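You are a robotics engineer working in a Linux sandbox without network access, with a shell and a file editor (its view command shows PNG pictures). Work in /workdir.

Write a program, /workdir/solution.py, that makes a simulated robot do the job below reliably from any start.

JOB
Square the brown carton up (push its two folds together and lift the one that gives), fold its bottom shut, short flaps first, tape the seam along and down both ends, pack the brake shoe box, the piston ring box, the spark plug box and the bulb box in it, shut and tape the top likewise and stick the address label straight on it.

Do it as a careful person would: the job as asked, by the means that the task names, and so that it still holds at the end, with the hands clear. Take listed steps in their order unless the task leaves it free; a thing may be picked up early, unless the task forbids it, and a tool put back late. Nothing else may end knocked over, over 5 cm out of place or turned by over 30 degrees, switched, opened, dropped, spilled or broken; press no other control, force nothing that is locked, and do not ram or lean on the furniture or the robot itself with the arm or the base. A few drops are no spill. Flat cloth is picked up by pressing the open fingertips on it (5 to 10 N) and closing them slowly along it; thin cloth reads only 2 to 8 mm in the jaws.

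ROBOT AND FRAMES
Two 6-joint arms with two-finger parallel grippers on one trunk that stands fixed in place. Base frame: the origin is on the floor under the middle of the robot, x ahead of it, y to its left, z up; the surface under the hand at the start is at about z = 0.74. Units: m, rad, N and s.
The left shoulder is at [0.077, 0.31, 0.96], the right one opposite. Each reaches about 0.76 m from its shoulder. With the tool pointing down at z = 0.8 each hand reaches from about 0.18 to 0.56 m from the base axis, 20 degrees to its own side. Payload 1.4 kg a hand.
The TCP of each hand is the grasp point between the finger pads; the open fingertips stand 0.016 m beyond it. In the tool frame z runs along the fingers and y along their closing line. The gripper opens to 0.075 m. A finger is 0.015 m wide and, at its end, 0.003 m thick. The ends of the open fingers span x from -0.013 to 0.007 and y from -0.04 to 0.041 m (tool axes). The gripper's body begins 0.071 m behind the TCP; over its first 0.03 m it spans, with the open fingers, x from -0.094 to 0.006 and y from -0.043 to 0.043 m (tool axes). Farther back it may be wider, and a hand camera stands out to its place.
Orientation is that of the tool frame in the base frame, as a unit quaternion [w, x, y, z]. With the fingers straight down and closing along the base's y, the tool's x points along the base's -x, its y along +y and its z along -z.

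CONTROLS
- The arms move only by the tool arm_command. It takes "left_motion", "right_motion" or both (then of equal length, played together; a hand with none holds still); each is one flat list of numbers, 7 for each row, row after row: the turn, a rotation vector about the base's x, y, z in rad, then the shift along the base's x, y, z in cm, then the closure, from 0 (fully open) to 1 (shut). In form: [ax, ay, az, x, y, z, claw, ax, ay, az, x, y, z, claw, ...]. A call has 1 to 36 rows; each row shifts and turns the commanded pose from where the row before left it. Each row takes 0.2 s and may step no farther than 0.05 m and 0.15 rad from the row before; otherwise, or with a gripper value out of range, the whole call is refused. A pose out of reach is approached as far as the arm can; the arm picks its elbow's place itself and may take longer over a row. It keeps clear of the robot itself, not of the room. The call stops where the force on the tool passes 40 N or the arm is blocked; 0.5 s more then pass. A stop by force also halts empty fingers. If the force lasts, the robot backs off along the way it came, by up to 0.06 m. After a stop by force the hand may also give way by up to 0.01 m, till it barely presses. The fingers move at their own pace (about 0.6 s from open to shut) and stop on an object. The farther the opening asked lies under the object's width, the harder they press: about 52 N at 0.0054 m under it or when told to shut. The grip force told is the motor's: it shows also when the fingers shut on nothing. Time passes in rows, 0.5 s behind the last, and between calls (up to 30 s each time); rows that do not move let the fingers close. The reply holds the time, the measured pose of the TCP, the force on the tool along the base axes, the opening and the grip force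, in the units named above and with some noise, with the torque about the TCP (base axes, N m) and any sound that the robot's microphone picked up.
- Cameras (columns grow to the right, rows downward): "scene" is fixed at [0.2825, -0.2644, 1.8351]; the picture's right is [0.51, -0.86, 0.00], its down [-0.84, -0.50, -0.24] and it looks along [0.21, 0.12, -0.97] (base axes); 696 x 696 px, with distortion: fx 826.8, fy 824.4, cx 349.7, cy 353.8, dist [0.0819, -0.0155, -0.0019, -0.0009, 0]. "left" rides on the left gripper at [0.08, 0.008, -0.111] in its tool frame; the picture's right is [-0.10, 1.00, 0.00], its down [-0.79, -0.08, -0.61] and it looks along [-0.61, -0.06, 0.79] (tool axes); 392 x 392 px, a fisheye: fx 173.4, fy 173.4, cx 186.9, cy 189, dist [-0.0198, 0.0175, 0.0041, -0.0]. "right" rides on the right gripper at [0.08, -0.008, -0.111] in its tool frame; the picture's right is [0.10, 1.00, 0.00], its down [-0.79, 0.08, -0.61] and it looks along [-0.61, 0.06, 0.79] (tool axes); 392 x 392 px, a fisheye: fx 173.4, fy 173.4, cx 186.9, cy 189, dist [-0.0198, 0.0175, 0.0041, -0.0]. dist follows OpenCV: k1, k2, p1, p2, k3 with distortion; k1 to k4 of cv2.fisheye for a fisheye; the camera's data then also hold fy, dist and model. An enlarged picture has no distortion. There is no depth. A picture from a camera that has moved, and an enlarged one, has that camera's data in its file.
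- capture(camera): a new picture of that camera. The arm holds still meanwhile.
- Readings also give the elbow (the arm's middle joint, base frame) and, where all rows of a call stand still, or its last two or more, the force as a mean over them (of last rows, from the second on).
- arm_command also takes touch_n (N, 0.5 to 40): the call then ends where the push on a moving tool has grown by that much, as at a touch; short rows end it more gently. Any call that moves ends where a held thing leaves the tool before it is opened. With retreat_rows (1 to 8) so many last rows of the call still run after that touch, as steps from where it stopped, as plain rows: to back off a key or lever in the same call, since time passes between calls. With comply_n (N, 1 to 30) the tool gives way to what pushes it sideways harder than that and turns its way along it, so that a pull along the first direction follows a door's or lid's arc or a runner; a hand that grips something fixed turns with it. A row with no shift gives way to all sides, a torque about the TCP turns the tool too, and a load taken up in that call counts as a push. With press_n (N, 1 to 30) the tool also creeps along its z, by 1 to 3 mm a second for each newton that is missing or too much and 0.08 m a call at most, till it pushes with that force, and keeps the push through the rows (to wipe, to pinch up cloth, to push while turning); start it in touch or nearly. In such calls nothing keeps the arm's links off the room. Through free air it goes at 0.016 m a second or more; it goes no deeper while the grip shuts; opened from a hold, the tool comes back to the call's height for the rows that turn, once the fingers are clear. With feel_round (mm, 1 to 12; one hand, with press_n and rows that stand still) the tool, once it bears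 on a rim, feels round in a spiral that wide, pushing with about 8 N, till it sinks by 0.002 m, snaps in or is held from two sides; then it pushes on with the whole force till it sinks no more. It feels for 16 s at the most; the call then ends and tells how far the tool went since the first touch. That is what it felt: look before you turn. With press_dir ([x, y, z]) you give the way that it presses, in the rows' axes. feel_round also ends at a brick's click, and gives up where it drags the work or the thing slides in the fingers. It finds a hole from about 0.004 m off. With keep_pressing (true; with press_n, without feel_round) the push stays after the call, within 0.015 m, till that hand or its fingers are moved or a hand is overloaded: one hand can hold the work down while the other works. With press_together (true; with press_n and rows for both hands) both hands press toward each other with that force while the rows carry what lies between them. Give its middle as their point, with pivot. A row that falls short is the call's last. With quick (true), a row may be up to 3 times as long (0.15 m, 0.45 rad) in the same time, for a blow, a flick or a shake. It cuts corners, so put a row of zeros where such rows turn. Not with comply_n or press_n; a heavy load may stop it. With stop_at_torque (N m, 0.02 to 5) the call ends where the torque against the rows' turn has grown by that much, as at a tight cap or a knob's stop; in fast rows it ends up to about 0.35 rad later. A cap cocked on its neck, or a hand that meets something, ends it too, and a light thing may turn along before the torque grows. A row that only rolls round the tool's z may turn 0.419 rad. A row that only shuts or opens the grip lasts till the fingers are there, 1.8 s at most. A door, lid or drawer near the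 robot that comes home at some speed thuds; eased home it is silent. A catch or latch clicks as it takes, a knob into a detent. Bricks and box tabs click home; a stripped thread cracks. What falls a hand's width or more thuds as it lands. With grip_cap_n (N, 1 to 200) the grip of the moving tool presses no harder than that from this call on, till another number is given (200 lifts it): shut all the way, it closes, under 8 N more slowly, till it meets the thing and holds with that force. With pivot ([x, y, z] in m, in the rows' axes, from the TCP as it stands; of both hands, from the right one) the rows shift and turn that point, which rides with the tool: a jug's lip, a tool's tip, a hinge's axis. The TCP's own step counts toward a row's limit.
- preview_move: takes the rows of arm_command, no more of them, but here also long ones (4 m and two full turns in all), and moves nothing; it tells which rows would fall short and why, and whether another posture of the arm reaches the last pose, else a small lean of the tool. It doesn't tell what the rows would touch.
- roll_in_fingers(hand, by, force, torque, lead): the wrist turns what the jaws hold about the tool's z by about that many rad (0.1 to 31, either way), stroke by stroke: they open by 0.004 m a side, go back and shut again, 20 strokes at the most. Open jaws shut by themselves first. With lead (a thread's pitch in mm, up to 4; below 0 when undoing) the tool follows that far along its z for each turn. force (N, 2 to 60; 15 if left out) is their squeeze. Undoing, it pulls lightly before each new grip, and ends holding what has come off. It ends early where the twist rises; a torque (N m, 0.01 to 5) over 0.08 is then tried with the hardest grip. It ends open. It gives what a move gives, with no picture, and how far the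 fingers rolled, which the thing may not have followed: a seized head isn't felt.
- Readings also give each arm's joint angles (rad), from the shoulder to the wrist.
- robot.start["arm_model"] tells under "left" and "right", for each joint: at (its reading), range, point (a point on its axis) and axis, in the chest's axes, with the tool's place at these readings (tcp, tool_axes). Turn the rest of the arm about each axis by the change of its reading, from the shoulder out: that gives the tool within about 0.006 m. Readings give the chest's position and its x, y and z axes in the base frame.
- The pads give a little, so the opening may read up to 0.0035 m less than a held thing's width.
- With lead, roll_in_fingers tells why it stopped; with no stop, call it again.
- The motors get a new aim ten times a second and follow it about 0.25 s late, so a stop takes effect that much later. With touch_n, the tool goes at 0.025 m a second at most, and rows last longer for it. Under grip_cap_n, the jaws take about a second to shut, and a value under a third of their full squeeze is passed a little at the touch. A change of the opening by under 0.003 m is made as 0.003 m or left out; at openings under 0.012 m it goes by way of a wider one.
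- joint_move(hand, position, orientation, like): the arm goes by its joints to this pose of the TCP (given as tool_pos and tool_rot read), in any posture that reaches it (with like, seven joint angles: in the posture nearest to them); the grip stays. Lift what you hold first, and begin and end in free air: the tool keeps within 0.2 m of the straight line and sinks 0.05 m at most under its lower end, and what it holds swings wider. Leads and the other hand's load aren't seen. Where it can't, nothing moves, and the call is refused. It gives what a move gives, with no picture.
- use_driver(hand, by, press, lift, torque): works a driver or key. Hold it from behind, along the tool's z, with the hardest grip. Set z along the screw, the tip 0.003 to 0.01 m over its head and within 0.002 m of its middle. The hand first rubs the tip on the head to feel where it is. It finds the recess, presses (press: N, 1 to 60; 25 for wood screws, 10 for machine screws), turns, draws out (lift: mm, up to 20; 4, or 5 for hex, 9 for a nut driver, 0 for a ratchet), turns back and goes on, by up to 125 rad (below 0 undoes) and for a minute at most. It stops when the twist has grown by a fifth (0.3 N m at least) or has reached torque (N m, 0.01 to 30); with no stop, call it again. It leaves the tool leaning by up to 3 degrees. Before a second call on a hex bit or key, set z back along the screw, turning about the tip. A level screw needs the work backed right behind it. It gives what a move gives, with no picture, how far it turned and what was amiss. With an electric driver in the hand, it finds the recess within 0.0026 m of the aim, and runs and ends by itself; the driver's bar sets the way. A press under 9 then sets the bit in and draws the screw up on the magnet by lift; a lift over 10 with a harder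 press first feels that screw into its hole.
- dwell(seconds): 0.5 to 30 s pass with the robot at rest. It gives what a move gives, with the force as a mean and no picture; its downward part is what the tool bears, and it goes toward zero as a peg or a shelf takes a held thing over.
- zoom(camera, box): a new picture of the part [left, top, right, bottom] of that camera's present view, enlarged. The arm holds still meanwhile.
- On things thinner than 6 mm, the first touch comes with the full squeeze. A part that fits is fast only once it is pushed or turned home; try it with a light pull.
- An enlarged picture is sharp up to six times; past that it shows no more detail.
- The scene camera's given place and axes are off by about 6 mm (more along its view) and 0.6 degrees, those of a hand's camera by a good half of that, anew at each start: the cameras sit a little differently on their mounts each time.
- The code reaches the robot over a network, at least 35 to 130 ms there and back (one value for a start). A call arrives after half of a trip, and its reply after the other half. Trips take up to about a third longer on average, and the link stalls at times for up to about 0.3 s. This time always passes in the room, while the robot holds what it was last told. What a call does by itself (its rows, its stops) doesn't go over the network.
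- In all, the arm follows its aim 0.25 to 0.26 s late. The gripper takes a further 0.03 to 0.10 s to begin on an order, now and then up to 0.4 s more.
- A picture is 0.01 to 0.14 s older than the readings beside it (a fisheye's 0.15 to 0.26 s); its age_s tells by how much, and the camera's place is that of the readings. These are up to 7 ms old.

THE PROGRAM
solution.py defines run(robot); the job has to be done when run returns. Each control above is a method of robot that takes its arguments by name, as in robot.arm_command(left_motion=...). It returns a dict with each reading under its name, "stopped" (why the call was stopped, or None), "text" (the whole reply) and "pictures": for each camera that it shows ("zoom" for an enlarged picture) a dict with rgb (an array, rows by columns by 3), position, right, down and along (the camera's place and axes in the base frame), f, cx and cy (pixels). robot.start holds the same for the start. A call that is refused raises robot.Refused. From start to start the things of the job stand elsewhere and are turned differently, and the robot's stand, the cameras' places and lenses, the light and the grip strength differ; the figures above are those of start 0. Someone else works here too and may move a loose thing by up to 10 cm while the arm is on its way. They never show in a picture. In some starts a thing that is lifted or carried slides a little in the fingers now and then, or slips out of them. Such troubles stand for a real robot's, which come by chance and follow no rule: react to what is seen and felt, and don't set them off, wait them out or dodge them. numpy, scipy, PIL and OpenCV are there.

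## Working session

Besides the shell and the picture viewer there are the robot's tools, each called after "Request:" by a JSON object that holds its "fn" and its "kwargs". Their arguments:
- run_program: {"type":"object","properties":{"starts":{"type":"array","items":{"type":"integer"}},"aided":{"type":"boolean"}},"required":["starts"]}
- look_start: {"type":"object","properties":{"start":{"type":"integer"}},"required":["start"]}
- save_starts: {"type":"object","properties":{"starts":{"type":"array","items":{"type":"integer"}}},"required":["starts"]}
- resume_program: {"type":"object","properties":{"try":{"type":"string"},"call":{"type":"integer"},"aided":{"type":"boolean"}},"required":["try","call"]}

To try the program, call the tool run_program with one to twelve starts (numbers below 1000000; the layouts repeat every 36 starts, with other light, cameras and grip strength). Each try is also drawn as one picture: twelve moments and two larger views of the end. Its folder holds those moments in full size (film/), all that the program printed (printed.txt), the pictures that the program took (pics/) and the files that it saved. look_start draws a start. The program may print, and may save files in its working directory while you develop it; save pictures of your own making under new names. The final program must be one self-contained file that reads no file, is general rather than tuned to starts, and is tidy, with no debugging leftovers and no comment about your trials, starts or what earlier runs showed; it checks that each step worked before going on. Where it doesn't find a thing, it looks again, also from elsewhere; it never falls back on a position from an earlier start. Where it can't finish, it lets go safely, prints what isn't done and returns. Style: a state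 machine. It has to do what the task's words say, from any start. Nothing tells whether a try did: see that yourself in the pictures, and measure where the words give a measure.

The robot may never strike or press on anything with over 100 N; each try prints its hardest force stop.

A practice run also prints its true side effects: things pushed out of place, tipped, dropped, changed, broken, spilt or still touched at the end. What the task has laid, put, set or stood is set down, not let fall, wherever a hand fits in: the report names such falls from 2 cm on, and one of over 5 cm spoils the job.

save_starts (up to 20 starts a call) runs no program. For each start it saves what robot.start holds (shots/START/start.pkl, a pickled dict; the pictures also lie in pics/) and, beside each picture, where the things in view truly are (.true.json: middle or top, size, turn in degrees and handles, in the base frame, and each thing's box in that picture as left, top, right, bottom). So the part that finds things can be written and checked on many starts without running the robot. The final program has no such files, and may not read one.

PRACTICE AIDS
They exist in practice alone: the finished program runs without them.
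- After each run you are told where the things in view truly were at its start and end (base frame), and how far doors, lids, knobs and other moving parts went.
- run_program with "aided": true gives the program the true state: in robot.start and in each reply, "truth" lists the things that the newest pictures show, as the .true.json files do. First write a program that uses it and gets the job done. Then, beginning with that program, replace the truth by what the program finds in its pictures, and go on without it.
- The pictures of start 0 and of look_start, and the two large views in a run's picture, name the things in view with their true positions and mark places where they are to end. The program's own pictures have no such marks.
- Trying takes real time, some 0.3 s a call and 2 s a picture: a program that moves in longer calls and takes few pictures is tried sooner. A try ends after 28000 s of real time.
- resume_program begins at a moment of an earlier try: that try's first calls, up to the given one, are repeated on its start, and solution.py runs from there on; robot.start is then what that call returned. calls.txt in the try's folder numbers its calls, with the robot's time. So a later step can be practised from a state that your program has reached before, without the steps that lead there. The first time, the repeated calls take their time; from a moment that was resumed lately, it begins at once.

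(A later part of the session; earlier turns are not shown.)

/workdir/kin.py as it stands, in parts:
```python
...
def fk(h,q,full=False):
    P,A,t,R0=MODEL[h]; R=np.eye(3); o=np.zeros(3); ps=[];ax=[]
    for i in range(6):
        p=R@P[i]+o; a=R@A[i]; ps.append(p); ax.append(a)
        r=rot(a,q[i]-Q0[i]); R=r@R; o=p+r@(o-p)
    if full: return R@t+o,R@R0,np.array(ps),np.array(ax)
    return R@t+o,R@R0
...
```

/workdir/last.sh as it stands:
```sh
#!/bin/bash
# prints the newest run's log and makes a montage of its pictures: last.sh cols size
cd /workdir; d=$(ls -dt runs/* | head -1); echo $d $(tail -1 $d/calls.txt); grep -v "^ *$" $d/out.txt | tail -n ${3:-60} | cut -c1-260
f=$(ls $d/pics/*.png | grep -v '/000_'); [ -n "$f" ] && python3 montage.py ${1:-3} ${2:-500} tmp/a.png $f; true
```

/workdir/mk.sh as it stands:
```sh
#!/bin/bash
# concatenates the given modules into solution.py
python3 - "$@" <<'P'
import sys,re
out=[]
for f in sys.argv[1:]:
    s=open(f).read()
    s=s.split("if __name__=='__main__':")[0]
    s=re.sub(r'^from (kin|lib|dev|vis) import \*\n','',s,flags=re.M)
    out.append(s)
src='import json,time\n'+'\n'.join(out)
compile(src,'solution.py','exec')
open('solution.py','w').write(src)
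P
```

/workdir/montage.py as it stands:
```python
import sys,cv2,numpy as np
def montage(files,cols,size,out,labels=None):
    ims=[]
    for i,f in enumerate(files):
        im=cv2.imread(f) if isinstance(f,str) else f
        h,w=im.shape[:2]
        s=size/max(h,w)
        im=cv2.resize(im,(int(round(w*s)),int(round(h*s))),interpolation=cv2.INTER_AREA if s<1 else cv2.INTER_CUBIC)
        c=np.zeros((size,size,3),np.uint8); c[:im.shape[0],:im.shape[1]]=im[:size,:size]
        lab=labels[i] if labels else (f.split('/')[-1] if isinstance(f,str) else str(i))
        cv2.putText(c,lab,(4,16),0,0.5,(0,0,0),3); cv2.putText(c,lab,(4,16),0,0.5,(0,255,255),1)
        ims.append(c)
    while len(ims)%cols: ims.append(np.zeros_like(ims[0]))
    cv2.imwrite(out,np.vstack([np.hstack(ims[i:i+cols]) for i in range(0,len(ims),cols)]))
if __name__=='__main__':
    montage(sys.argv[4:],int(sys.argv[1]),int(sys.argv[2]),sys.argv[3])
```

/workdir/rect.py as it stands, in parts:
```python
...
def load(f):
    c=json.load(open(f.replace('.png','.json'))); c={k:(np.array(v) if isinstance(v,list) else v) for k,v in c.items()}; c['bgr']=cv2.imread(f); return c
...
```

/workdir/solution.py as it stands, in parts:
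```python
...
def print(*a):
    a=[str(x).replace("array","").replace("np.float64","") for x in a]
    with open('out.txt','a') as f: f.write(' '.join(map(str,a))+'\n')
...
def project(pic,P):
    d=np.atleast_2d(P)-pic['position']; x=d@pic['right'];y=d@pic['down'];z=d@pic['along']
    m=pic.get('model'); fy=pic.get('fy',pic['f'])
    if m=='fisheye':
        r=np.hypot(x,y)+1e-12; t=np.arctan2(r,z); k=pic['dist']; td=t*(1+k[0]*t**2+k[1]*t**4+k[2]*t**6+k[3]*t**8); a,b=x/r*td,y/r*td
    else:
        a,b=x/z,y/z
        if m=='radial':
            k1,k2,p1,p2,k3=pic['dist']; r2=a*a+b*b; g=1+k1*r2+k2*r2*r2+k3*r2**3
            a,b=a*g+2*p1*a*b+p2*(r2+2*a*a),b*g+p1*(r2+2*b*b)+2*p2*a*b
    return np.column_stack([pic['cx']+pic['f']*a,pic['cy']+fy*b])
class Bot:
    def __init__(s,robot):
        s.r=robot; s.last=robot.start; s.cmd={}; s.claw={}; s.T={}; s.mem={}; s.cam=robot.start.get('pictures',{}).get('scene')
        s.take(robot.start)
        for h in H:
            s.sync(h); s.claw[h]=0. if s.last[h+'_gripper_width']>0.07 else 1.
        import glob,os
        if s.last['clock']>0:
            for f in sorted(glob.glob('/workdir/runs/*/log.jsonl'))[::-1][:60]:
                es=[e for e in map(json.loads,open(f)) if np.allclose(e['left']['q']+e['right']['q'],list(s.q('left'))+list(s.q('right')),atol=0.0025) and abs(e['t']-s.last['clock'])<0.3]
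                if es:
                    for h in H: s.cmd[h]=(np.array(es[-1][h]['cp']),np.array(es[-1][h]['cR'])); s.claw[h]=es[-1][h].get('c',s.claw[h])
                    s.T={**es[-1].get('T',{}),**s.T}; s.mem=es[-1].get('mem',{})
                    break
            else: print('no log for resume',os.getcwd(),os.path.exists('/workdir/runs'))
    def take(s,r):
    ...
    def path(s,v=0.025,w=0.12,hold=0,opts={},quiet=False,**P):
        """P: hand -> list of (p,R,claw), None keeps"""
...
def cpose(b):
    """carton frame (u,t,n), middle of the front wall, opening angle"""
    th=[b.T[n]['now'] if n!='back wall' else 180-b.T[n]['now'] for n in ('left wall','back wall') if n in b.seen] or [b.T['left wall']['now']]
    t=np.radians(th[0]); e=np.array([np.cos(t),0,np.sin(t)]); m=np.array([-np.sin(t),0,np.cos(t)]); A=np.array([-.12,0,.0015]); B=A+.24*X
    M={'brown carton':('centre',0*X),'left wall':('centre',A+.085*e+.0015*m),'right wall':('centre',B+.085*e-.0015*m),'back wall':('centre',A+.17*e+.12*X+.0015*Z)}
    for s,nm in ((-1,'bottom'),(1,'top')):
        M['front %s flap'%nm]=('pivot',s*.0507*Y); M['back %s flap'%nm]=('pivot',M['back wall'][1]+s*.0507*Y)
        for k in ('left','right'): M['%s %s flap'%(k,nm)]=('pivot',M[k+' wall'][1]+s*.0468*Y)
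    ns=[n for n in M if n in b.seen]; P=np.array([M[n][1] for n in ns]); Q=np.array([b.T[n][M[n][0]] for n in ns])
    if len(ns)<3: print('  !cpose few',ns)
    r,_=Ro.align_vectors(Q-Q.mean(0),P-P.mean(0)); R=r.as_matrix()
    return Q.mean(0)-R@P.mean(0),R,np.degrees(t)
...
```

Request:
{"fn": "run_program", "kwargs": {"starts": [20,7], "aided": true}}

```text
start 20: the program ran to its end; ended at 80 s after 52 calls; force stops 0; side effects: none; picture: runs/021_start20/film.png
truly, at the start (base frame, m): brown carton middle [0.45, -0.165, 0.742], turned -90.0 degrees; brake shoe box middle [0.313, 0.063, 0.758], turned -77.0 degrees; brown carton inside top [0.405, -0.165, 0.828], turned -90.0 degrees; piston ring box middle [0.407, 0.212, 0.75], turned 168.0 degrees; spark plug box middle [0.509, 0.239, 0.752], turned 155.0 degrees; bulb box middle [0.638, -0.043, 0.759], turned 2.0 degrees; address label middle [0.635, 0.15, 0.815], turned -90.0 degrees; brown carton front bottom flap middle [0.356, -0.165, 0.742], turned to 0.0 degrees (shut 90.0, open 0.0); brown carton left bottom flap middle [0.36, -0.13, 0.749], turned to 0.0 degrees (shut 90.0, open 0.0); brown carton left wall middle [0.45, -0.13, 0.749], turned to 2.0 degrees (shut 90.0, open 0.0); brown carton back bottom flap middle [0.356, -0.335, 0.752], turned to 0.0 degrees (shut 90.0, open 0.0); brown carton back wall middle [0.45, -0.335, 0.752], turned to 178.0 degrees (shut 90.0, open 0.0); brown carton left top flap middle [0.54, -0.13, 0.749], turned to 0.0 degrees (shut 90.0, open 0.0); brown carton front top flap middle [0.544, -0.165, 0.742], turned to 0.0 degrees (shut 90.0, open 0.0); brown carton back top flap middle [0.544, -0.335, 0.752], turned to 0.0 degrees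 (shut 90.0, open 0.0); label feeder middle [0.661, 0.15, 0.777], turned -90.0 degrees
truly, at the end (base frame, m): brown carton middle [0.45, -0.165, 0.742], turned -90.0 degrees; brake shoe box middle [0.313, 0.063, 0.758], turned -77.0 degrees; brown carton inside top [0.405, -0.165, 0.828], turned -90.0 degrees; piston ring box middle [0.407, 0.212, 0.75], turned 168.0 degrees; spark plug box middle [0.509, 0.239, 0.752], turned 155.0 degrees; bulb box middle [0.638, -0.043, 0.759], turned 2.0 degrees; address label middle [0.635, 0.15, 0.815], turned -90.0 degrees; brown carton back top flap middle [0.544, -0.335, 0.752], turned to 0.0 degrees (shut 90.0, open 0.0); brown carton front top flap middle [0.544, -0.165, 0.742], turned to 0.0 degrees (shut 90.0, open 0.0); label feeder middle [0.661, 0.15, 0.777], turned -90.0 degrees; brown carton left top flap middle [0.54, -0.13, 0.749], turned to 0.0 degrees (shut 90.0, open 0.0); brown carton back wall middle [0.45, -0.335, 0.752], turned to 178.0 degrees (shut 90.0, open 0.0); brown carton left wall middle [0.45, -0.13, 0.749], turned to 2.0 degrees (shut 90.0, open 0.0); brown carton back bottom flap middle [0.356, -0.335, 0.752], turned to 0.0 degrees (shut 90.0, open 0.0); brown carton front bottom flap middle [0.356, -0.165, 0.742], turned to 0.0 degrees (shut 90.0, open 0.0); brown carton left bottom flap middle [0.36, -0.13, 0.749], turned to 0.0 degrees (shut 90.0, open 0.0)
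truly, parts that move: brown carton front bottom flap turns from 90 (shut) to 0 (open) degrees: 0 at the start, 0 to 0 on the way, 0 at the end; brown carton left bottom flap turns from 90 (shut) to 0 (open) degrees: 0 at the start, 0 to 0 on the way, 0 at the end; brown carton left wall turns from 90 (shut) to 0 (open) degrees: 2 at the start, 2 to 2 on the way, 2 at the end; brown carton back bottom flap turns from 90 (shut) to 0 (open) degrees: 0 at the start, 0 to 0 on the way, 0 at the end; brown carton back wall turns from 90 (shut) to 0 (open) degrees: 178 at the start, 178 to 178 on the way, 178 at the end; brown carton left top flap turns from 90 (shut) to 0 (open) degrees: 0 at the start, 0 to 0 on the way, 0 at the end; brown carton front top flap turns from 90 (shut) to 0 (open) degrees: 0 at the start, 0 to 0 on the way, 0 at the end; brown carton back top flap turns from 90 (shut) to 0 (open) degrees: 0 at the start, 0 to 0 on the way, 0 at the end

start 7: the program ran to its end; ended at 80 s after 52 calls; force stops 0; side effects: none; picture: runs/021_start7/film.png
truly, at the start (base frame, m): brown carton middle [0.503, -0.095, 0.742], turned -85.0 degrees; brake shoe box middle [0.454, 0.259, 0.758], turned 78.0 degrees; brown carton inside top [0.459, -0.099, 0.828], turned -85.0 degrees; piston ring box middle [0.651, 0.1, 0.75], turned 107.0 degrees; spark plug box middle [0.567, 0.128, 0.752], turned -77.0 degrees; bulb box middle [0.583, 0.226, 0.759], turned 141.0 degrees; address label middle [0.763, 0.221, 0.815], turned -119.0 degrees; brown carton left bottom flap middle [0.41, -0.068, 0.749], turned to 0.0 degrees (shut 90.0, open 0.0); brown carton front bottom flap middle [0.41, -0.103, 0.742], turned to 0.0 degrees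 (shut 90.0, open 0.0); brown carton left wall middle [0.5, -0.06, 0.749], turned to 2.0 degrees (shut 90.0, open 0.0); brown carton back bottom flap middle [0.425, -0.273, 0.752], turned to 0.0 degrees (shut 90.0, open 0.0); brown carton back wall middle [0.519, -0.264, 0.752], turned to 178.0 degrees (shut 90.0, open 0.0); brown carton left top flap middle [0.589, -0.051, 0.749], turned to 0.0 degrees (shut 90.0, open 0.0); brown carton front top flap middle [0.597, -0.086, 0.742], turned to 0.0 degrees (shut 90.0, open 0.0); brown carton back top flap middle [0.612, -0.255, 0.752], turned to 0.0 degrees (shut 90.0, open 0.0)
truly, at the end (base frame, m): brown carton middle [0.503, -0.095, 0.742], turned -85.0 degrees; brake shoe box middle [0.454, 0.259, 0.758], turned 78.0 degrees; brown carton inside top [0.459, -0.099, 0.828], turned -85.0 degrees; piston ring box middle [0.651, 0.1, 0.75], turned 107.0 degrees; spark plug box middle [0.567, 0.128, 0.752], turned -77.0 degrees; bulb box middle [0.583, 0.226, 0.759], turned 141.0 degrees; address label middle [0.763, 0.221, 0.815], turned -119.0 degrees; brown carton back wall middle [0.519, -0.264, 0.752], turned to 178.0 degrees (shut 90.0, open 0.0); brown carton back top flap middle [0.612, -0.255, 0.752], turned to 0.0 degrees (shut 90.0, open 0.0); brown carton back bottom flap middle [0.425, -0.273, 0.752], turned to 0.0 degrees (shut 90.0, open 0.0); brown carton front top flap middle [0.597, -0.086, 0.742], turned to 0.0 degrees (shut 90.0, open 0.0); brown carton left wall middle [0.5, -0.06, 0.749], turned to 2.0 degrees (shut 90.0, open 0.0); brown carton left top flap middle [0.589, -0.051, 0.749], turned to 0.0 degrees (shut 90.0, open 0.0); brown carton front bottom flap middle [0.41, -0.103, 0.742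], turned to 0.0 degrees (shut 90.0, open 0.0); label feeder middle [0.786, 0.208, 0.777], turned -119.0 degrees; brown carton left bottom flap middle [0.41, -0.068, 0.749], turned to 0.0 degrees (shut 90.0, open 0.0)
truly, parts that move: brown carton left bottom flap turns from 90 (shut) to 0 (open) degrees: 0 at the start, 0 to 0 on the way, 0 at the end; brown carton front bottom flap turns from 90 (shut) to 0 (open) degrees: 0 at the start, 0 to 0 on the way, 0 at the end; brown carton left wall turns from 90 (shut) to 0 (open) degrees: 2 at the start, 2 to 2 on the way, 2 at the end; brown carton back bottom flap turns from 90 (shut) to 0 (open) degrees: 0 at the start, 0 to 0 on the way, 0 at the end; brown carton back wall turns from 90 (shut) to 0 (open) degrees: 178 at the start, 178 to 178 on the way, 178 at the end; brown carton left top flap turns from 90 (shut) to 0 (open) degrees: 0 at the start, 0 to 0 on the way, 0 at the end; brown carton front top flap turns from 90 (shut) to 0 (open) degrees: 0 at the start, 0 to 0 on the way, 0 at the end; brown carton back top flap turns from 90 (shut) to 0 (open) degrees: 0 at the start, 0 to 0 on the way, 0 at the end
```

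```bash
cd /workdir; for d in $(ls -dt runs/* | head -2); do echo $d; cat $d/out.txt; done
```

```text
runs/021_start7
left lag [  7.  21. -19.  26.  21.  18.] db [  6.  21. -16.  16.  11.  11.] bias [-1. -1. -5.  2.  3. -0.] sd [1. 2. 2. 2. 2. 1.]
left lag [  9.  22. -19.  23.  17.  16.] db [  8.  21. -17.  18.  12.  11.] bias [-1. -2. -4. -1.  3.  1.] sd [1. 1. 2. 2. 3. 1.]
right lag [  8.  20. -22.  23.  22.  20.] db [  6.  19. -19.  14.  14.  12.] bias [-0. -2. -3. -1. -0.  1.] sd [2. 2. 1. 2. 2. 1.]
right lag [  7.  23. -24.  23.  19.  15.] db [  6.  22. -20.  17.  13.  11.] bias [-0. -6. -1. -1. -1.  0.] sd [2. 1. 4. 4. 2. 2.]
runs/021_start20
left lag [  6.  20. -21.  26.  23.  20.] db [  6.  19. -18.  17.  14.  12.] bias [-1. -4. -2.  0. -2.  3.] sd [2. 2. 3. 2. 2. 2.]
left lag [  7.  24. -26.  30.  19.  17.] db [  7.  23. -23.  25.  14.  13.] bias [ 0. -5. -1. -2. -1.  2.] sd [1. 1. 1. 2. 4. 1.]
right lag [  8.  20. -21.  26.  21.  19.] db [  6.  18. -17.  17.  11.  11.] bias [-1. -1. -3. -3.  1. -1.] sd [2. 3. 5. 2. 3. 0.]
right lag [  8.  21. -23.  27.  18.  17.] db [  7.  21. -20.  23.  11.  13.] bias [ 0. -1. -2. -3.  2. -0.] sd [1. 2. 2. 1. 3. 3.]
```

```bash
cd /workdir; mkdir -p old; cp dev.py kin.py old/; cat > arm.py <<'E'
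import numpy as np
from scipy.spatial.transform import Rotation

# --------------------------------------------------------------------------
# Geometry
# --------------------------------------------------------------------------
X, Y, Z = np.eye(3)
ZERO = np.zeros(3)
TABLE = 0.74


class Trouble(Exception):
    """A step did not work out."""


def vec(*numbers):
    return np.array(numbers, float)


def norm(v):
    return float(np.linalg.norm(v))


def unit(v):
    return np.asarray(v, float) / norm(v)


def sin(degrees):
    return np.sin(np.radians(degrees))


def cos(degrees):
    return np.cos(np.radians(degrees))


def wrap(degrees, period=360.0):
    return (degrees + period / 2) % period - period / 2


def heading(degrees):
    return vec(cos(degrees), sin(degrees), 0)


def bearing(v):
    return float(np.degrees(np.arctan2(v[1], v[0])))


def turned(rotvec):
    """The matrix of a rotation vector."""
    angle = norm(rotvec)
    if angle < 1e-12:
        return np.eye(3)
    x, y, z = np.asarray(rotvec) / angle
    k = np.array([[0, -z, y], [z, 0, -x], [-y, x, 0]])
    return np.eye(3) + np.sin(angle) * k + (1 - np.cos(angle)) * k @ k


def rot(axis, degrees):
    return turned(unit(axis) * np.radians(degrees))


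def rotvec(matrix):
    return Rotation.from_matrix(matrix).as_rotvec()


def frame(z, x):
    """The axes whose z is given and whose x lies as near to x as it can."""
    z = unit(z)
    x = unit(x - z * (x @ z))
    return np.column_stack([x, np.cross(z, x), z])


def tool(azimuth, tilt, roll=0.0):
    """Fingers down, raised by tilt toward azimuth and rolled about themselves."""
    return rot(Z, azimuth) @ rot(Y, -tilt) @ frame(-Z, -X) @ rot(Z, roll)


# --------------------------------------------------------------------------
# The arms
# --------------------------------------------------------------------------
JOINT_LOW = vec(-2.583, -1.536, 0.30, -1.536, 0.035, -2.059)
JOINT_HIGH = vec(3.019, 2.059, 3.054, 1.536, 3.107, 2.059)
STIFFNESS = vec(80, 80, 80, 10, 10, 10)                    # N m / rad
DEAD_BAND = vec(0.006, 0.019, 0.017, 0.018, 0.013, 0.012)  # rad, from friction
DROOP = vec(0, -0.003, -0.003, 0, 0, 0)                    # rad
TIP = vec(-0.002, 0, 0.016)                                # the fingertips, tool axes
OPEN, SHUT = 0.0, 1.0


class Hand:
    """One arm: its kinematics, what it was last told and what it reads."""

    def __init__(self, name):
        self.name = name
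        self.side = 1 if name == 'left' else -1
        self.base = vec(0.06, 0.3 * self.side, 0.96)
        self.q = None                 # joint angles as read
        self.width = None             # opening as read
        self.sent = None              # commanded position and axes
        self.aim = None               # where it is meant to be
        self.sense = np.zeros(6)      # the way each joint last slid
        self.trim = np.zeros(6)       # learnt correction of the command
        self.load = (0.0, ZERO)       # weight and centre of what it carries

    def chain(self, q):
        """Position and axes of the tool, and each joint's point and axis."""
        s = self.side
        steps = ((0.02, 0, 0), (0, 0, 0.264), (0.245, 0, 0.06), (0.074, 0, 0),
                 (0, 0, 0), (0.1663, 0, -0.044))
        axes = (-s * Z, Y, Y, Y, s * Z, -s * X)
        p, R, points, ways = self.base, np.eye(3), [], []
        for angle, axis, step in zip(q - vec(0, 0, np.pi / 2, 0, np.pi / 2, 0), axes, steps):
            points.append(p)
            ways.append(R @ axis)
            R = R @ turned(axis * angle)
            p = p + R @ step
        return p, R @ frame(X, -Z), np.array(points), np.array(ways)

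    def solve(self, p, R):
        """Joint angles for a pose, limits aside; a pose too far off gives a stretched arm."""
        d = p - 0.1663 * R[:, 2] - 0.044 * R[:, 0] - self.base
        azimuth = np.arctan2(d[1], d[0])
        out = vec(np.cos(azimuth), np.sin(azimuth), 0)
        across = np.cross(Z, out)
        aside = float(np.clip(R[:, 2] @ across, -1, 1))
        pitch = np.arctan2(-R[2, 2], R[:, 2] @ out)
        r, h = d @ out - 0.02 - 0.074 * np.cos(pitch), d[2] + 0.074 * np.sin(pitch)
        upper, fore = 0.264, np.hypot(0.245, 0.06)
        bend = np.arccos(np.clip((r * r + h * h - upper ** 2 - fore ** 2) / (2 * upper * fore), -1, 1))
        q2 = np.arctan2(r, h) - np.arctan2(fore * np.sin(bend), upper + fore * np.cos(bend))
        q3 = bend + np.arctan2(0.06, 0.245)
        q4 = wrap(pitch - q2 - q3 + np.pi / 2, 2 * np.pi)
        x0 = -np.sin(pitch) * out - np.cos(pitch) * Z
        q6 = -self.side * np.arctan2(R[:, 0] @ np.cross(R[:, 2], x0), R[:, 0] @ x0)
        return vec(-self.side * azimuth, q2, q3, q4, np.pi / 2 + self.side * np.arcsin(aside), q6)

    def angles(self, aim):
        return self.solve(aim.point - aim.R @ aim.at, aim.R)

    def command(self, aim):
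        """The joint command under which the soft arm holds this aim, friction aside."""
        q = self.angles(aim)
        p, R, points, ways = self.chain(q)
        weight, centre = self.load
        torque = (np.cross(aim.point - points, aim.push) + aim.twist
                  + np.cross(p + R @ centre - points, weight * Z))
        return q + (torque * ways).sum(1) / STIFFNESS + DROOP

    def room(self, *aims):
        """How far, in degrees, the joints stay from their limits at these aims."""
        qs = np.array([q for aim in aims for q in (self.angles(aim), self.command(aim))])
        return float(np.degrees(np.minimum(qs - JOINT_LOW, JOINT_HIGH - qs).min()))

    @property
    def R(self):
        return self.chain(self.q)[1]

    def point(self, at=TIP):
        """Where a point that rides with the tool is read to be."""
        p, R = self.chain(self.q)[:2]
        return p + R @ at


class Aim:
    """A pose of a hand, given by the place of the tool's point `at`, and its push there."""

    def __init__(self, point, R, grip=None, push=ZERO, at=TIP, twist=ZERO):
        self.point, self.R, self.grip = np.asarray(point, float), R, grip
        self.push, self.at, self.twist = push, at, twist

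    def but(self, **changes):
        return Aim(**{**vars(self), **changes})

    def by(self, shift, **changes):
        return self.but(point=self.point + shift, **changes)

    def about(self, at):
        """The same pose, told by another point of the tool."""
        point = self.point + self.R @ (at - self.at)
        return self.but(point=point, at=at, twist=self.twist + np.cross(self.point - point, self.push))

    def toward(self, other, share):
        a = self.about(other.at)
        mixed = {k: getattr(a, k) + share * (getattr(other, k) - getattr(a, k))
                 for k in ('point', 'push', 'twist')}
        return other.but(R=turned(share * rotvec(other.R @ a.R.T)) @ a.R, **mixed)


class Arms:
    """Moves both hands along lists of aims, making up for their softness and friction."""

    def __init__(self, robot):
        self.robot = robot
        self.left, self.right = self.hands = Hand('left'), Hand('right')
        self.read(robot.start)
        for hand in self.hands:
            self.restart(hand, OPEN)

    def read(self, reply):
        for hand in self.hands:
            if hand.name + '_tool_pos' in reply:
                w, x, y, z = reply[hand.name + '_tool_rot']
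                hand.q = hand.solve(np.array(reply[hand.name + '_tool_pos']),
                                    Rotation.from_quat([x, y, z, w]).as_matrix())
                hand.width = reply[hand.name + '_gripper_width']
        return reply

    @staticmethod
    def restart(hand, grip):
        """After a stop the command lies where the hand is."""
        hand.sent = hand.chain(hand.q)[:2]
        hand.aim = Aim(hand.point(), hand.R, grip)
        hand.sense, hand.trim = np.zeros(6), np.zeros(6)

    def move(self, left=None, right=None, speed=0.12, rate=40.0, hold=0, free=False, **options):
        """Each hand goes through its aims, both in step (m/s, degrees/s); free: by the joints."""
        plans = {hand: aims if isinstance(aims, list) else [aims]
                 for hand, aims in zip(self.hands, (left, right)) if aims is not None}
        steps = {hand: [] for hand in plans}
        for i in range(max(map(len, plans.values()))):
            legs = {}
            for hand, aims in plans.items():
                a, b = steps[hand][-1] if i else hand.aim, aims[min(i, len(aims) - 1)]
                legs[hand] = a, b.but(grip=a.grip) if b.grip is None else b
            count = max(self.rows_for(a, b, speed, rate) for a, b in legs.values())
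            for hand, (a, b) in legs.items():
                qa, qb = hand.angles(a), hand.angles(b)
                for share in np.arange(1, count + 1) / count:
                    step = a.toward(b, share)
                    if free:
                        p, step.R = hand.chain(qa + share * (qb - qa))[:2]
                        step.point = p + step.R @ step.at
                    steps[hand].append(step)
        commands = {hand: self.commands(hand, steps[hand]) for hand in plans}
        self.play({hand: c + c[-1:] * hold for hand, c in commands.items()}, **options)

    @staticmethod
    def rows_for(a, b, speed, rate):
        a = a.about(b.at)
        seconds = max(norm(b.point - a.point) / speed, np.degrees(norm(rotvec(b.R @ a.R.T))) / rate,
                      norm(b.push - a.push) / 15)
        return max(1, int(np.ceil(seconds / 0.2 - 1e-6)))

    @staticmethod
    def commands(hand, steps):
        """Joint commands that lead each joint by its dead band the way it is to slide."""
        commands, before = [], hand.angles(hand.aim)
        for step in steps:
            q = hand.angles(step)
            hand.sense = np.clip(hand.sense + (q - before) / 0.002, -1, 1)
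            commands.append((hand.command(step) + hand.sense * DEAD_BAND + hand.trim, step.grip))
            before = q
        hand.aim = steps[-1]
        return commands

    def play(self, commands, **options):
        rows = {hand: [] for hand in commands}
        for entries in zip(*commands.values()):
            shifts = {}
            for hand, (q, grip) in zip(commands, entries):
                p, R = hand.chain(np.clip(q, JOINT_LOW + 0.004, JOINT_HIGH - 0.004))[:2]
                shifts[hand] = rotvec(R @ hand.sent[1].T), p - hand.sent[0], grip
                hand.sent = p, R
            parts = 1 + int(max(max(norm(turn) / 0.145, norm(shift) / 0.048) for turn, shift, _ in shifts.values()))
            for hand, (turn, shift, grip) in shifts.items():
                rows[hand] += [[*(turn / parts), *(100 * shift / parts), grip]] * parts
        for first in range(0, len(next(iter(rows.values()))), 36):
            motions = {hand.name + '_motion': [float(x) for row in rows[hand][first:first + 36] for x in row]
                       for hand in rows}
            reply = self.read(self.robot.arm_command(**motions, **options))
            why = reply['stopped'] or next((key for key in reply if 'out of reach' in key), None)
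            if why:
                for hand in rows:
                    self.restart(hand, motions[hand.name + '_motion'][-1])
                raise Trouble('a move was cut short: ' + why[:90])

    def settle(self, *hands):
        """In free air, takes out what is left between the aim and the readings."""
        commands = {}
        for hand in hands:
            error = hand.angles(hand.aim) - hand.q
            hand.sense = np.where(abs(error) > 0.15 * DEAD_BAND, np.sign(error), hand.sense)
            hand.trim = hand.trim + error
            commands[hand] = [(hand.command(hand.aim) + hand.sense * DEAD_BAND + hand.trim, hand.aim.grip)] * 2
        self.play(commands)

    def go(self, hand, *aims, **options):
        self.move(**{hand.name: list(aims)}, **options)

    def shift(self, hand, by, **options):
        self.go(hand, hand.aim.by(by), **options)

    def grip(self, hand, closure, **options):
        self.go(hand, hand.aim.but(grip=closure), hold=3, **options)
E
cat > dev.py <<'E'
from arm import *
import pickle,glob,os,sys
np.set_printoptions(precision=3,suppress=True,linewidth=170)
def print(*a):
    with open('out.txt','a') as f: f.write(' '.join(str(x).replace('array','').replace('np.float64','') for x in a)+'\n')
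def mm(v): return np.round(np.asarray(v)*1000).astype(int)
def project(pic,P):
    d=np.atleast_2d(P)-pic['position']; x=d@pic['right'];y=d@pic['down'];z=d@pic['along']
    m=pic.get('model'); fy=pic.get('fy',pic['f'])
    if m=='fisheye':
        r=np.hypot(x,y)+1e-12; t=np.arctan2(r,z); k=pic['dist']; td=t*(1+k[0]*t**2+k[1]*t**4+k[2]*t**6+k[3]*t**8); a,b=x/r*td,y/r*td
    else:
        a,b=x/z,y/z
        if m=='radial':
            k1,k2,p1,p2,k3=pic['dist']; r2=a*a+b*b; g=1+k1*r2+k2*r2*r2+k3*r2**3
            a,b=a*g+2*p1*a*b+p2*(r2+2*a*a),b*g+p1*(r2+2*b*b)+2*p2*a*b
    return np.column_stack([pic['cx']+pic['f']*a,pic['cy']+fy*b])
def plain(o):
    if isinstance(o,Aim): return ('Aim',vars(o))
    return o
class Dev(Arms):
    def __init__(s,robot):
        s.T={}; s.mem={}; s.n=-1; s.cam=robot.start.get('pictures',{}).get('scene'); s.seen=[]; s.quiet=False
        super().__init__(robot); s.L,s.Rt=s.left,s.right
        if s.clock>0:
            for f in sorted(glob.glob('/workdir/runs/*/log.pkl'),key=os.path.getmtime)[::-1][:80]:
                es=[]
                with open(f,'rb') as fh:
                    while fh.peek(1): es.append(pickle.load(fh))
                es=[e for e in es if abs(e['t']-s.clock)<0.3 and np.allclose(e['q'],[h.q for h in s.hands],atol=0.003)]
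                if es:
                    e=es[-1]; s.T={**e['T'],**s.T}; s.mem=e['mem']; s.n=e['n']; s.cam=e['cam']
                    for h,d in zip(s.hands,e['h']): h.sent,h.sense,h.trim,h.load=d[:4]; h.aim=Aim(**d[4])
                    break
            else: print('no log for resume')
    def read(s,r):
        s.n+=1
        if 'clock' in r: s.clock=r['clock']
        if 'left_force' in r: s.last=r
        for t in r.get('truth',[]): s.T[t['name'].replace('brown carton ','')]=t
        s.seen=[t['name'].replace('brown carton ','') for t in r.get('truth',[])]
        extra=[l for l in r.get('text','').split('\n') if 'sound' in l or 'heard' in l or 'thud' in l]
        if extra: print('  note',extra)
        return super().read(r)
    def log(s):
        with open('log.pkl','ab') as f:
            pickle.dump(dict(t=s.clock,n=s.n,T=s.T,seen=s.seen,mem=s.mem,q=[h.q for h in s.hands],cam=s.cam and {k:v for k,v in s.cam.items() if k!='rgb'},h=[(h.sent,h.sense,h.trim,h.load,vars(h.aim)) for h in s.hands]),f)
    def play(s,commands,**o):
        for h,c in commands.items():
            q=np.array([x[0] for x in c]); ov=np.maximum(JOINT_LOW-q,q-JOINT_HIGH).max(0)
            if ov.max()>0.02: print('  !limit',h.name,np.round(np.degrees(np.maximum(ov,0))))
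        try: super().play(commands,**o)
        except Trouble as e: print('  STOP',e)
        s.log()
        if not s.quiet: s.show(*commands)
    def F(s,h): return np.array(s.last[h.name+'_force'])
    def show(s,*hs):
        print('#%d'%s.n,*['| %s %s e%s r%s F%s%s'%(h.name[0],mm(h.point(h.aim.at)),mm(h.point(h.aim.at)-h.aim.point),np.round(np.degrees(rotvec(h.R@h.aim.R.T))).astype(int),np.round(s.F(h)).astype(int),' w%.1f'%(h.width*1000) if 0.0005<h.width<0.074 else '') for h in hs])
    def snap(s,cam='scene'):
        p=s.read(s.robot.capture(camera=cam))['pictures'][cam]
        if cam=='scene': s.cam=p
        s.log(); return p
    def wait(s,t): s.read(s.robot.dwell(seconds=t)); s.log()
    def look(s,P,half=0.2,cam='scene'):
        if cam=='scene':
            if s.cam is None: s.snap()
            c=s.cam
        else:
            h=getattr(s,cam); R=h.R; sg=h.side
            c=dict(position=h.point(vec(.08,.008*sg,-.111)),right=R@[-.1*sg,1,0],down=R@[-.79,-.08*sg,-.61],along=R@[-.61,-.06*sg,.79],f=173.4,cx=190,cy=190,model='fisheye',dist=[0,0,0,0])
        u,v=project(c,P)[0]; W=696 if cam=='scene' else 392
        a=min(W/2,half*c['f']/norm(np.array(P)-c['position'])); u=np.clip(u,a,W-a); v=np.clip(v,a,W-a)
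        r=s.read(s.robot.zoom(camera=cam,box=[int(u-a),int(v-a),int(u+a),int(v+a)]))['pictures']['zoom']; s.log(); return r
def guard(f):
    def run(robot):
        import traceback
        try: f(Dev(robot))
        except Exception: print(traceback.format_exc()[-700:])
    return run
def cpose(b):
    """middle of the front wall, carton axes (u,t,n), opening angle"""
    th=[b.T[n]['now'] if n!='back wall' else 180-b.T[n]['now'] for n in ('left wall','right wall','back wall') if n in b.seen] or [b.T['left wall']['now']]
    t=th[0]; e=vec(cos(t),0,sin(t)); m=vec(-sin(t),0,cos(t)); A=vec(-.12,0,.00175); B=A+.24*X
    M={'brown carton':('centre',0*X),'left wall':('centre',A+.085*e+.00175*m),'right wall':('centre',B+.085*e-.00175*m),'back wall':('centre',A+.17*e+.12*X+.00175*Z)}
    for s,nm in ((-1,'bottom'),(1,'top')):
        M['front %s flap'%nm]=('pivot',s*.0507*Y); M['back %s flap'%nm]=('pivot',M['back wall'][1]+s*.0507*Y)
        for k in ('left','right'): M['%s %s flap'%(k,nm)]=('pivot',M[k+' wall'][1]+s*.0468*Y)
    ns=[n for n in M if n in b.seen]; P=np.array([M[n][1] for n in ns]); Q=np.array([b.T[n][M[n][0]] for n in ns])
    if len(ns)<3: print('  !cpose few',ns)
    R=Rotation.align_vectors(Q-Q.mean(0),P-P.mean(0))[0].as_matrix()
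    return Q.mean(0)-R@P.mean(0),R,t
def cmid(b):
    O,R,t=cpose(b); return O+R@vec(.085*cos(t),0,.00175+.085*sin(t)),R
def cs(b):
    O,R,t=cpose(b); print('   C',mm(cmid(b)[0]),'u',np.round(R[:,0],2),'t',np.round(R[:,1],2),'th %.1f'%t,' '.join('%s=%d%s'%(''.join(w[0] for w in n.split()[:2]),t['now'],'' if n in b.seen else '?') for n,t in sorted(b.T.items()) if 'flap' in n and abs(t['now'])>1.5),[n for n in b.seen if 'tape' in n and 'gun' not in n] or '')
E
sed -i 's/(kin|lib|dev|vis)/(kin|lib|dev|vis|arm|job|eye)/' mk.sh
python3 - <<'E'
import kin,arm,numpy as np
rng=np.random.default_rng(0)
for n in ('left','right'):
    h=arm.Hand(n)
    for i in range(3):
        q=np.array([0,.5,1.6,.3,1.57,0])+rng.uniform(-.6,.6,6); p,R=kin.fk(n,q); p2,R2=h.chain(q)[:2]
        print(abs(p-p2).max().round(6),abs(R-R2).max().round(6),abs(h.solve(p,R)-q).max().round(6))
E
cat > exp.py <<'E'
from dev import *
@guard
def run(b):
    O,R,t=cpose(b); u,w,_=R.T; O[2]=TABLE
    A=O-0.121*u; B=O+0.12*u; C=B+0.171*u
    RL=lambda a: frame(-Z+0.1*w+np.tan(np.radians(a))*u,-w); RR=lambda a: frame(-Z-np.tan(np.radians(a))*u+0.2*w,-w)
    l=Aim(A-0.015*u,RL(15),SHUT); r=Aim(C+0.015*u,RR(5),SHUT)
    b.move(l.by(0.1*Z),r.by(0.1*Z),free=True)
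    b.move(l.by(0.02*Z),r.by(0.02*Z),hold=2)
    b.move(l.but(push=-4*Z),r.but(push=-4*Z),hold=1,speed=0.04)
    zl,zr=[h.point()[2]-TABLE for h in b.hands]
    def go(th,f,al,ar):
        c=B+0.174*(cos(th)*u+sin(th)*Z)+zr*Z; d=unit(A-c)
        b.move(Aim(A-0.003*u+zl*Z,RL(al),push=f*u*0.95-9*Z),Aim(c,RR(ar),push=f*d-(4*Z if th<1 else 0)),speed=0.06,hold=1)
        print('   ',(th,f,al,ar),b.T['brown carton']['centre'],b.T['left wall']['now'],b.T['back wall']['now'])
    b.move(Aim(A+0.003*u+zl*Z,RL(15),push=-1*Z),Aim(C-0.003*u+zr*Z,RR(5),push=-1*Z),speed=0.03)
    go(0,8,15,5)
    for al,ar in ((15,5),(15,-5),(15,-15),(5,-15),(5,-5),(5,5),(-5,0)):
        go(14,18,al,ar)
        if cpose(b)[2]>6: break
    else: return
    b.look(O+0.08*u,0.35)
    for th,f in ((25,18),(35,14),(45,10),(60,8),(75,7),(90,6),(100,6)):
        go(th,f,np.interp(th,[14,60],[al,58]),np.interp(th,[14,60],[ar,0]))
    b.look(O+0.08*u,0.35)
    b.go(b.right,b.right.aim.by(0.05*u+0.02*Z,push=ZERO)); cs(b); b.wait(5); cs(b)
    b.look(O+0.08*u,0.35)
E
./mk.sh arm.py dev.py exp.py; sed -i 's/^f=\$(ls/rm -f tmp\/a.png; f=$(ls/; s/\*.png | grep/*.png 2>\/dev\/null | grep/' last.sh
```

```text
0.0 0.0 0.0
0.0 0.0 0.0
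0.0 0.0 0.0
0.0 0.0 0.0
0.0 0.0 0.0
0.0 0.0 0.0
```

Request:
{"fn": "run_program", "kwargs": {"starts": [20], "aided": true}}

```text
start 20: the program ran to its end; ended at 29 s after 18 calls; force stops 0; side effects: spares carton left is still touched; picture: runs/022_start20/film.png
truly, at the start (base frame, m): brown carton middle [0.45, -0.165, 0.742], turned -90.0 degrees; brake shoe box middle [0.313, 0.063, 0.758], turned -77.0 degrees; brown carton inside top [0.405, -0.165, 0.828], turned -90.0 degrees; piston ring box middle [0.407, 0.212, 0.75], turned 168.0 degrees; spark plug box middle [0.509, 0.239, 0.752], turned 155.0 degrees; bulb box middle [0.638, -0.043, 0.759], turned 2.0 degrees; address label middle [0.635, 0.15, 0.815], turned -90.0 degrees; brown carton front bottom flap middle [0.356, -0.165, 0.742], turned to 0.0 degrees (shut 90.0, open 0.0); brown carton left bottom flap middle [0.36, -0.13, 0.749], turned to 0.0 degrees (shut 90.0, open 0.0); brown carton left wall middle [0.45, -0.13, 0.749], turned to 2.0 degrees (shut 90.0, open 0.0); brown carton back bottom flap middle [0.356, -0.335, 0.752], turned to 0.0 degrees (shut 90.0, open 0.0); brown carton back wall middle [0.45, -0.335, 0.752], turned to 178.0 degrees (shut 90.0, open 0.0); brown carton left top flap middle [0.54, -0.13, 0.749], turned to 0.0 degrees (shut 90.0, open 0.0); brown carton front top flap middle [0.544, -0.165, 0.742], turned to 0.0 degrees (shut 90.0, open 0.0); brown carton back top flap middle [0.544, -0.335, 0.752], turned to 0.0 degrees (shut 90.0, open 0.0); label feeder middle [0.661, 0.15, 0.777], turned -90.0 degrees
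truly, at the end (base frame, m): brown carton middle [0.455, -0.166, 0.742], turned -92.0 degrees; brake shoe box middle [0.313, 0.063, 0.758], turned -77.0 degrees; brown carton inside top [0.41, -0.164, 0.828], turned -92.0 degrees; piston ring box middle [0.407, 0.212, 0.75], turned 168.0 degrees; spark plug box middle [0.509, 0.239, 0.752], turned 155.0 degrees; bulb box middle [0.638, -0.043, 0.759], turned 2.0 degrees; address label middle [0.635, 0.15, 0.815], turned -90.0 degrees; brown carton left wall middle [0.457, -0.112, 0.797], turned to 37.8 degrees (shut 90.0, open 0.0); brown carton back wall middle [0.45, -0.3, 0.85], turned to 142.2 degrees (shut 90.0, open 0.0); brown carton left bottom flap middle [0.367, -0.109, 0.797], turned to 0.0 degrees (shut 90.0, open 0.0); brown carton back bottom flap middle [0.356, -0.297, 0.85], turned to 0.0 degrees (shut 90.0, open 0.0); brown carton left top flap middle [0.547, -0.115, 0.797], turned to 0.0 degrees (shut 90.0, open 0.0); brown carton back top flap middle [0.543, -0.304, 0.85], turned to 0.0 degrees (shut 90.0, open 0.0); brown carton front bottom flap middle [0.361, -0.163, 0.742], turned to 0.3 degrees (shut 90.0, open 0.0); brown carton front top flap middle [0.549, -0.17, 0.742], turned to 0.7 degrees (shut 90.0, open 0.0); label feeder middle [0.661, 0.15, 0.777], turned -90.0 degrees
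truly, parts that move: brown carton front bottom flap turns from 90 (shut) to 0 (open) degrees: 0 at the start, 0 to 0.3 on the way, 0.3 at the end; brown carton left bottom flap turns from 90 (shut) to 0 (open) degrees: 0 at the start, 0 to 0 on the way, 0 at the end; brown carton left wall turns from 90 (shut) to 0 (open) degrees: 2 at the start, 2 to 107.9 on the way, 37.8 at the end; brown carton back bottom flap turns from 90 (shut) to 0 (open) degrees: 0 at the start, 0 to 0 on the way, 0 at the end; brown carton back wall turns from 90 (shut) to 0 (open) degrees: 178 at the start, 72.1 to 178 on the way, 142.2 at the end; brown carton left top flap turns from 90 (shut) to 0 (open) degrees: 0 at the start, 0 to 0 on the way, 0 at the end; brown carton front top flap turns from 90 (shut) to 0 (open) degrees: 0 at the start, 0 to 0.7 on the way, 0.7 at the end; brown carton back top flap turns from 90 (shut) to 0 (open) degrees: 0 at the start, 0 to 0 on the way, 0 at the end
```

```bash
cd /workdir; ./last.sh 3 400
```

```text
runs/022_start20 18 29.0 s zoom
#1 | l [450 -28 843] e[0 1 3] r[ 0 -1  0] F[-7  4 -1] | r [ 450 -472  841] e[ 0 -1  1] r[0 0 0] F[-5  2 -1]
#2 | l [451 -30 763] e[ 1 -1  3] r[0 0 0] F[ 1 -1  2] | r [ 449 -473  762] e[-1 -2  2] r[0 0 0] F[0 0 2]
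#3 | l [445 -26 740] e[-5  3  0] r[1 1 0] F[-2  2  6] | r [ 444 -470  741] e[-6  1  1] r[1 1 0] F[1 0 8]
#4 | l [445 -38 741] e[-5  9  1] r[2 1 0] F[-6  4  1] | r [ 445 -467  741] e[ -5 -14   0] r[-3  1 -1] F[ 4 -5  1]
#5 | l [452 -46 741] e[ 2 -5  2] r[-1 -1  0] F[5 1 8] | r [ 444 -454  741] e[-6  5 -1] r[1 1 0] F[-4 -4  4]
    (0, 8, 15, 5) [0.45, -0.167, 0.742] 2.0 178.0
#6 | l [451 -50 742] e[ 1 -9  3] r[-1 -1  0] F[ 4 11  7] | r [ 441 -444  781] e[-9 10 -2] r[2 2 0] F[ -1 -17  -1]
    (14, 18, 15, 5) [0.45, -0.167, 0.742] 15.6 164.4
#8 | l [451 -49 742] e[ 1 -8  2] r[-1 -1  0] F[ 6 11  8] | r [ 441 -429  819] e[-9 14  4] r[3 2 0] F[ -2 -17   4]
    (25, 18, (25.282608695652172), (3.8043478260869565)) [0.45, -0.166, 0.743] 29.7 150.3
#9 | l [452 -48 741] e[ 2 -7  1] r[ 0 -1  0] F[5 8 6] | r [ 442 -411  846] e[-8 17  5] r[4 1 1] F[ -2 -10   4]
    (35, 14, (34.630434782608695), (2.717391304347826)) [0.449, -0.166, 0.743] 41.2 138.8
#10 | l [452 -47 739] e[ 2 -6 -1] r[ 0 -1  0] F[1 7 8] | r [ 444 -391  868] e[-6 17  3] r[4 1 1] F[-1 -7  4]
    (45, 10, (43.97826086956522), (1.6304347826086958)) [0.449, -0.165, 0.743] 51.4 128.6
#11 | l [454 -47 738] e[ 4 -6 -1] r[ 1 -2  0] F[2 3 8] | r [ 443 -352  893] e[-7 20  1] r[4 1 1] F[-1 -4  2]
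    (60, 8, (58.0), (0.0)) [0.45, -0.165, 0.743] 67.7 112.3
#12 | l [454 -47 738] e[ 4 -6 -1] r[ 0 -2  0] F[1 1 8] | r [ 445 -307  902] e[-5 24 -7] r[5 2 1] F[-1 -3 -2]
    (75, 7, (58.0), (0.0)) [0.455, -0.166, 0.743] 84.7 95.3
#13 | l [454 -47 738] e[ 4 -6 -2] r[ 0 -2  0] F[3 1 8] | r [ 442 -265  905] e[ -8  20 -11] r[4 2 1] F[-1 -2 -2]
    (90, 6, (58.0), (0.0)) [0.453, -0.166, 0.745] 98.8 81.2
#14 | l [454 -47 738] e[ 4 -6 -2] r[ 0 -2  0] F[3 1 8] | r [ 446 -236  905] e[-4 19 -8] r[4 2 1] F[-5 -2  0]
    (100, 6, (58.0), (0.0)) [0.453, -0.166, 0.749] 107.9 72.1
#16 | r [ 451 -302  932] e[1 3 0] r[1 0 0] F[-1  1 -2]
   C [ 453 -216  813] u [-0.04 -1.   -0.  ] t [ 1.   -0.04  0.  ] th 53.9  
   C [ 452 -233  796] u [-0.04 -1.    0.  ] t [ 1.   -0.04 -0.  ] th 37.8  
```

```bash
cd /workdir; cat > exp.py <<'E'
from dev import *
@guard
def run(b):
    O,R,t=cpose(b); u,w,_=R.T; u=unit(u*[1,1,0]); O[2]=TABLE
    A=O-0.121*u; B=O+0.12*u
    r0=b.right.aim
    def th(): return b.T['left wall']['now'],b.T['brown carton']['centre'][2]
    def at(t,f):
        c=B+0.174*(cos(t)*u+sin(t)*Z); b.go(b.right,r0.but(point=c,push=f*unit(A-c)),speed=0.06)
    def release():
        b.go(b.right,b.right.aim.by(0.06*u+0.04*Z,push=ZERO),speed=0.2); o=[th()]
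        for s in (0.5,0.5,0.5,1,2,4,8,16): b.wait(s); o.append(th())
        print([x[0] for x in o])
    b.wait(30); print(th()); release()
    t=th()[0]
    c=B+0.16*(cos(t)*u+sin(t)*Z); b.go(b.right,r0.but(point=c+0.05*u+0.06*Z,push=ZERO),r0.but(point=c+0.05*u,push=ZERO),r0.but(point=c+0.01*u,push=ZERO)); print(th())
    b.go(b.left,b.left.aim.but(R=frame(-Z+0.1*w+np.tan(np.radians(66))*u,-w)))
    for t in (70,85,100,110,120): at(t,7); print(th())
    b.look(O+0.08*u,0.3)
    release()
E
./mk.sh arm.py dev.py exp.py
```

```text
(no output)
```

Request:
{"fn": "resume_program", "kwargs": {"try": "022_start20", "call": 14, "aided": true}}

```text
start 20: the program ran to its end; ended at 141 s after 27 calls; force stops 0; side effects: none; picture: runs/023_start20/film.png
truly, at the start (base frame, m): brown carton middle [0.45, -0.165, 0.742], turned -90.0 degrees; brake shoe box middle [0.313, 0.063, 0.758], turned -77.0 degrees; brown carton inside top [0.405, -0.165, 0.828], turned -90.0 degrees; piston ring box middle [0.407, 0.212, 0.75], turned 168.0 degrees; spark plug box middle [0.509, 0.239, 0.752], turned 155.0 degrees; bulb box middle [0.638, -0.043, 0.759], turned 2.0 degrees; address label middle [0.635, 0.15, 0.815], turned -90.0 degrees; brown carton front bottom flap middle [0.356, -0.165, 0.742], turned to 0.0 degrees (shut 90.0, open 0.0); brown carton left bottom flap middle [0.36, -0.13, 0.749], turned to 0.0 degrees (shut 90.0, open 0.0); brown carton left wall middle [0.45, -0.13, 0.749], turned to 2.0 degrees (shut 90.0, open 0.0); brown carton back bottom flap middle [0.356, -0.335, 0.752], turned to 0.0 degrees (shut 90.0, open 0.0); brown carton back wall middle [0.45, -0.335, 0.752], turned to 178.0 degrees (shut 90.0, open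 0.0); brown carton left top flap middle [0.54, -0.13, 0.749], turned to 0.0 degrees (shut 90.0, open 0.0); brown carton front top flap middle [0.544, -0.165, 0.742], turned to 0.0 degrees (shut 90.0, open 0.0); brown carton back top flap middle [0.544, -0.335, 0.752], turned to 0.0 degrees (shut 90.0, open 0.0); label feeder middle [0.661, 0.15, 0.777], turned -90.0 degrees
truly, at the end (base frame, m): brown carton middle [0.452, -0.168, 0.742], turned -93.0 degrees; brake shoe box middle [0.313, 0.063, 0.758], turned -77.0 degrees; brown carton inside top [0.407, -0.165, 0.828], turned -93.0 degrees; piston ring box middle [0.407, 0.212, 0.75], turned 168.0 degrees; spark plug box middle [0.509, 0.239, 0.752], turned 155.0 degrees; bulb box middle [0.638, -0.043, 0.759], turned 2.0 degrees; address label middle [0.635, 0.15, 0.815], turned -90.0 degrees; brown carton back wall middle [0.448, -0.243, 0.898], turned to 116.5 degrees (shut 90.0, open 0.0); brown carton left wall middle [0.456, -0.084, 0.821], turned to 63.5 degrees (shut 90.0, open 0.0); brown carton back bottom flap middle [0.354, -0.238, 0.898], turned to 0.0 degrees (shut 90.0, open 0.0); brown carton back top flap middle [0.542, -0.248, 0.898], turned to 0.0 degrees (shut 90.0, open 0.0); brown carton left bottom flap middle [0.367, -0.079, 0.821], turned to 0.0 degrees (shut 90.0, open 0.0); brown carton left top flap middle [0.546, -0.089, 0.82], turned to 0.6 degrees (shut 90.0, open 0.0); brown carton right wall middle [0.444, -0.327, 0.819], turned to 63.5 degrees (shut 90.0, open 0.0); brown carton front bottom flap middle [0.358, -0.163, 0.742], turned to 0.6 degrees (shut 90.0, open 0.0); brown carton front top flap middle [0.546, -0.173, 0.742], turned to 0.2 degrees (shut 90.0, open 0.0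)
truly, parts that move: brown carton front bottom flap turns from 90 (shut) to 0 (open) degrees: 0 at the start, 0 to 0.6 on the way, 0.6 at the end; brown carton left bottom flap turns from 90 (shut) to 0 (open) degrees: 0 at the start, 0 to 0 on the way, 0 at the end; brown carton left wall turns from 90 (shut) to 0 (open) degrees: 2 at the start, 2 to 128.8 on the way, 63.5 at the end; brown carton back bottom flap turns from 90 (shut) to 0 (open) degrees: 0 at the start, 0 to 0 on the way, 0 at the end; brown carton back wall turns from 90 (shut) to 0 (open) degrees: 178 at the start, 51.2 to 178 on the way, 116.5 at the end; brown carton left top flap turns from 90 (shut) to 0 (open) degrees: 0 at the start, 0 to 0.7 on the way, 0.6 at the end; brown carton front top flap turns from 90 (shut) to 0 (open) degrees: 0 at the start, 0 to 0.2 on the way, 0.2 at the end; brown carton back top flap turns from 90 (shut) to 0 (open) degrees: 0 at the start, 0 to 0 on the way, 0 at the end
```

```bash
cd /workdir; ./last.sh 3 600
```

```text
runs/023_start20 41 140.8 s dwell
(108.2, 0.75)
#17 | r [ 450 -312  954] e[3 3 1] r[ 1 -1  0] F[-1  0 -2]
[51.3, 50.6, 50.6, 50.6, 50.6, 50.6, 50.5, 50.5, 50.5]
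#26 | r [ 440 -396  862] e[-1  1 -2] r[0 1 1] F[ 6 -2  0]
(51.4, 0.742)
#27 | l [456 -48 739] e[ 6 -7 -1] r[ 2 -2  1] F[-5  3 12]
#28 | r [ 442 -322  897] e[-1 23 -6] r[4 1 1] F[ 0  0 -2]
(79.6, 0.743)
#29 | r [ 440 -273  904] e[-5 27 -9] r[5 2 1] F[-2 -1 -2]
(95.9, 0.745)
#30 | r [ 441 -231  902] e[ -7  24 -10] r[5 2 1] F[-5 -2 -2]
(110.1, 0.749)
#31 | r [ 444 -204  894] e[ -5  22 -10] r[4 2 1] F[-5 -2 -1]
(120.1, 0.752)
#32 | r [ 447 -176  882] e[-4 22 -9] r[4 1 1] F[-5 -2  0]
(128.8, 0.745)
#34 | r [ 449 -254  929] e[ 1  4 -1] r[ 2  0 -1] F[-1  1 -3]
[78.3, 65.1, 65.0, 65.0, 64.9, 64.9, 64.9, 64.7, 63.5]
```

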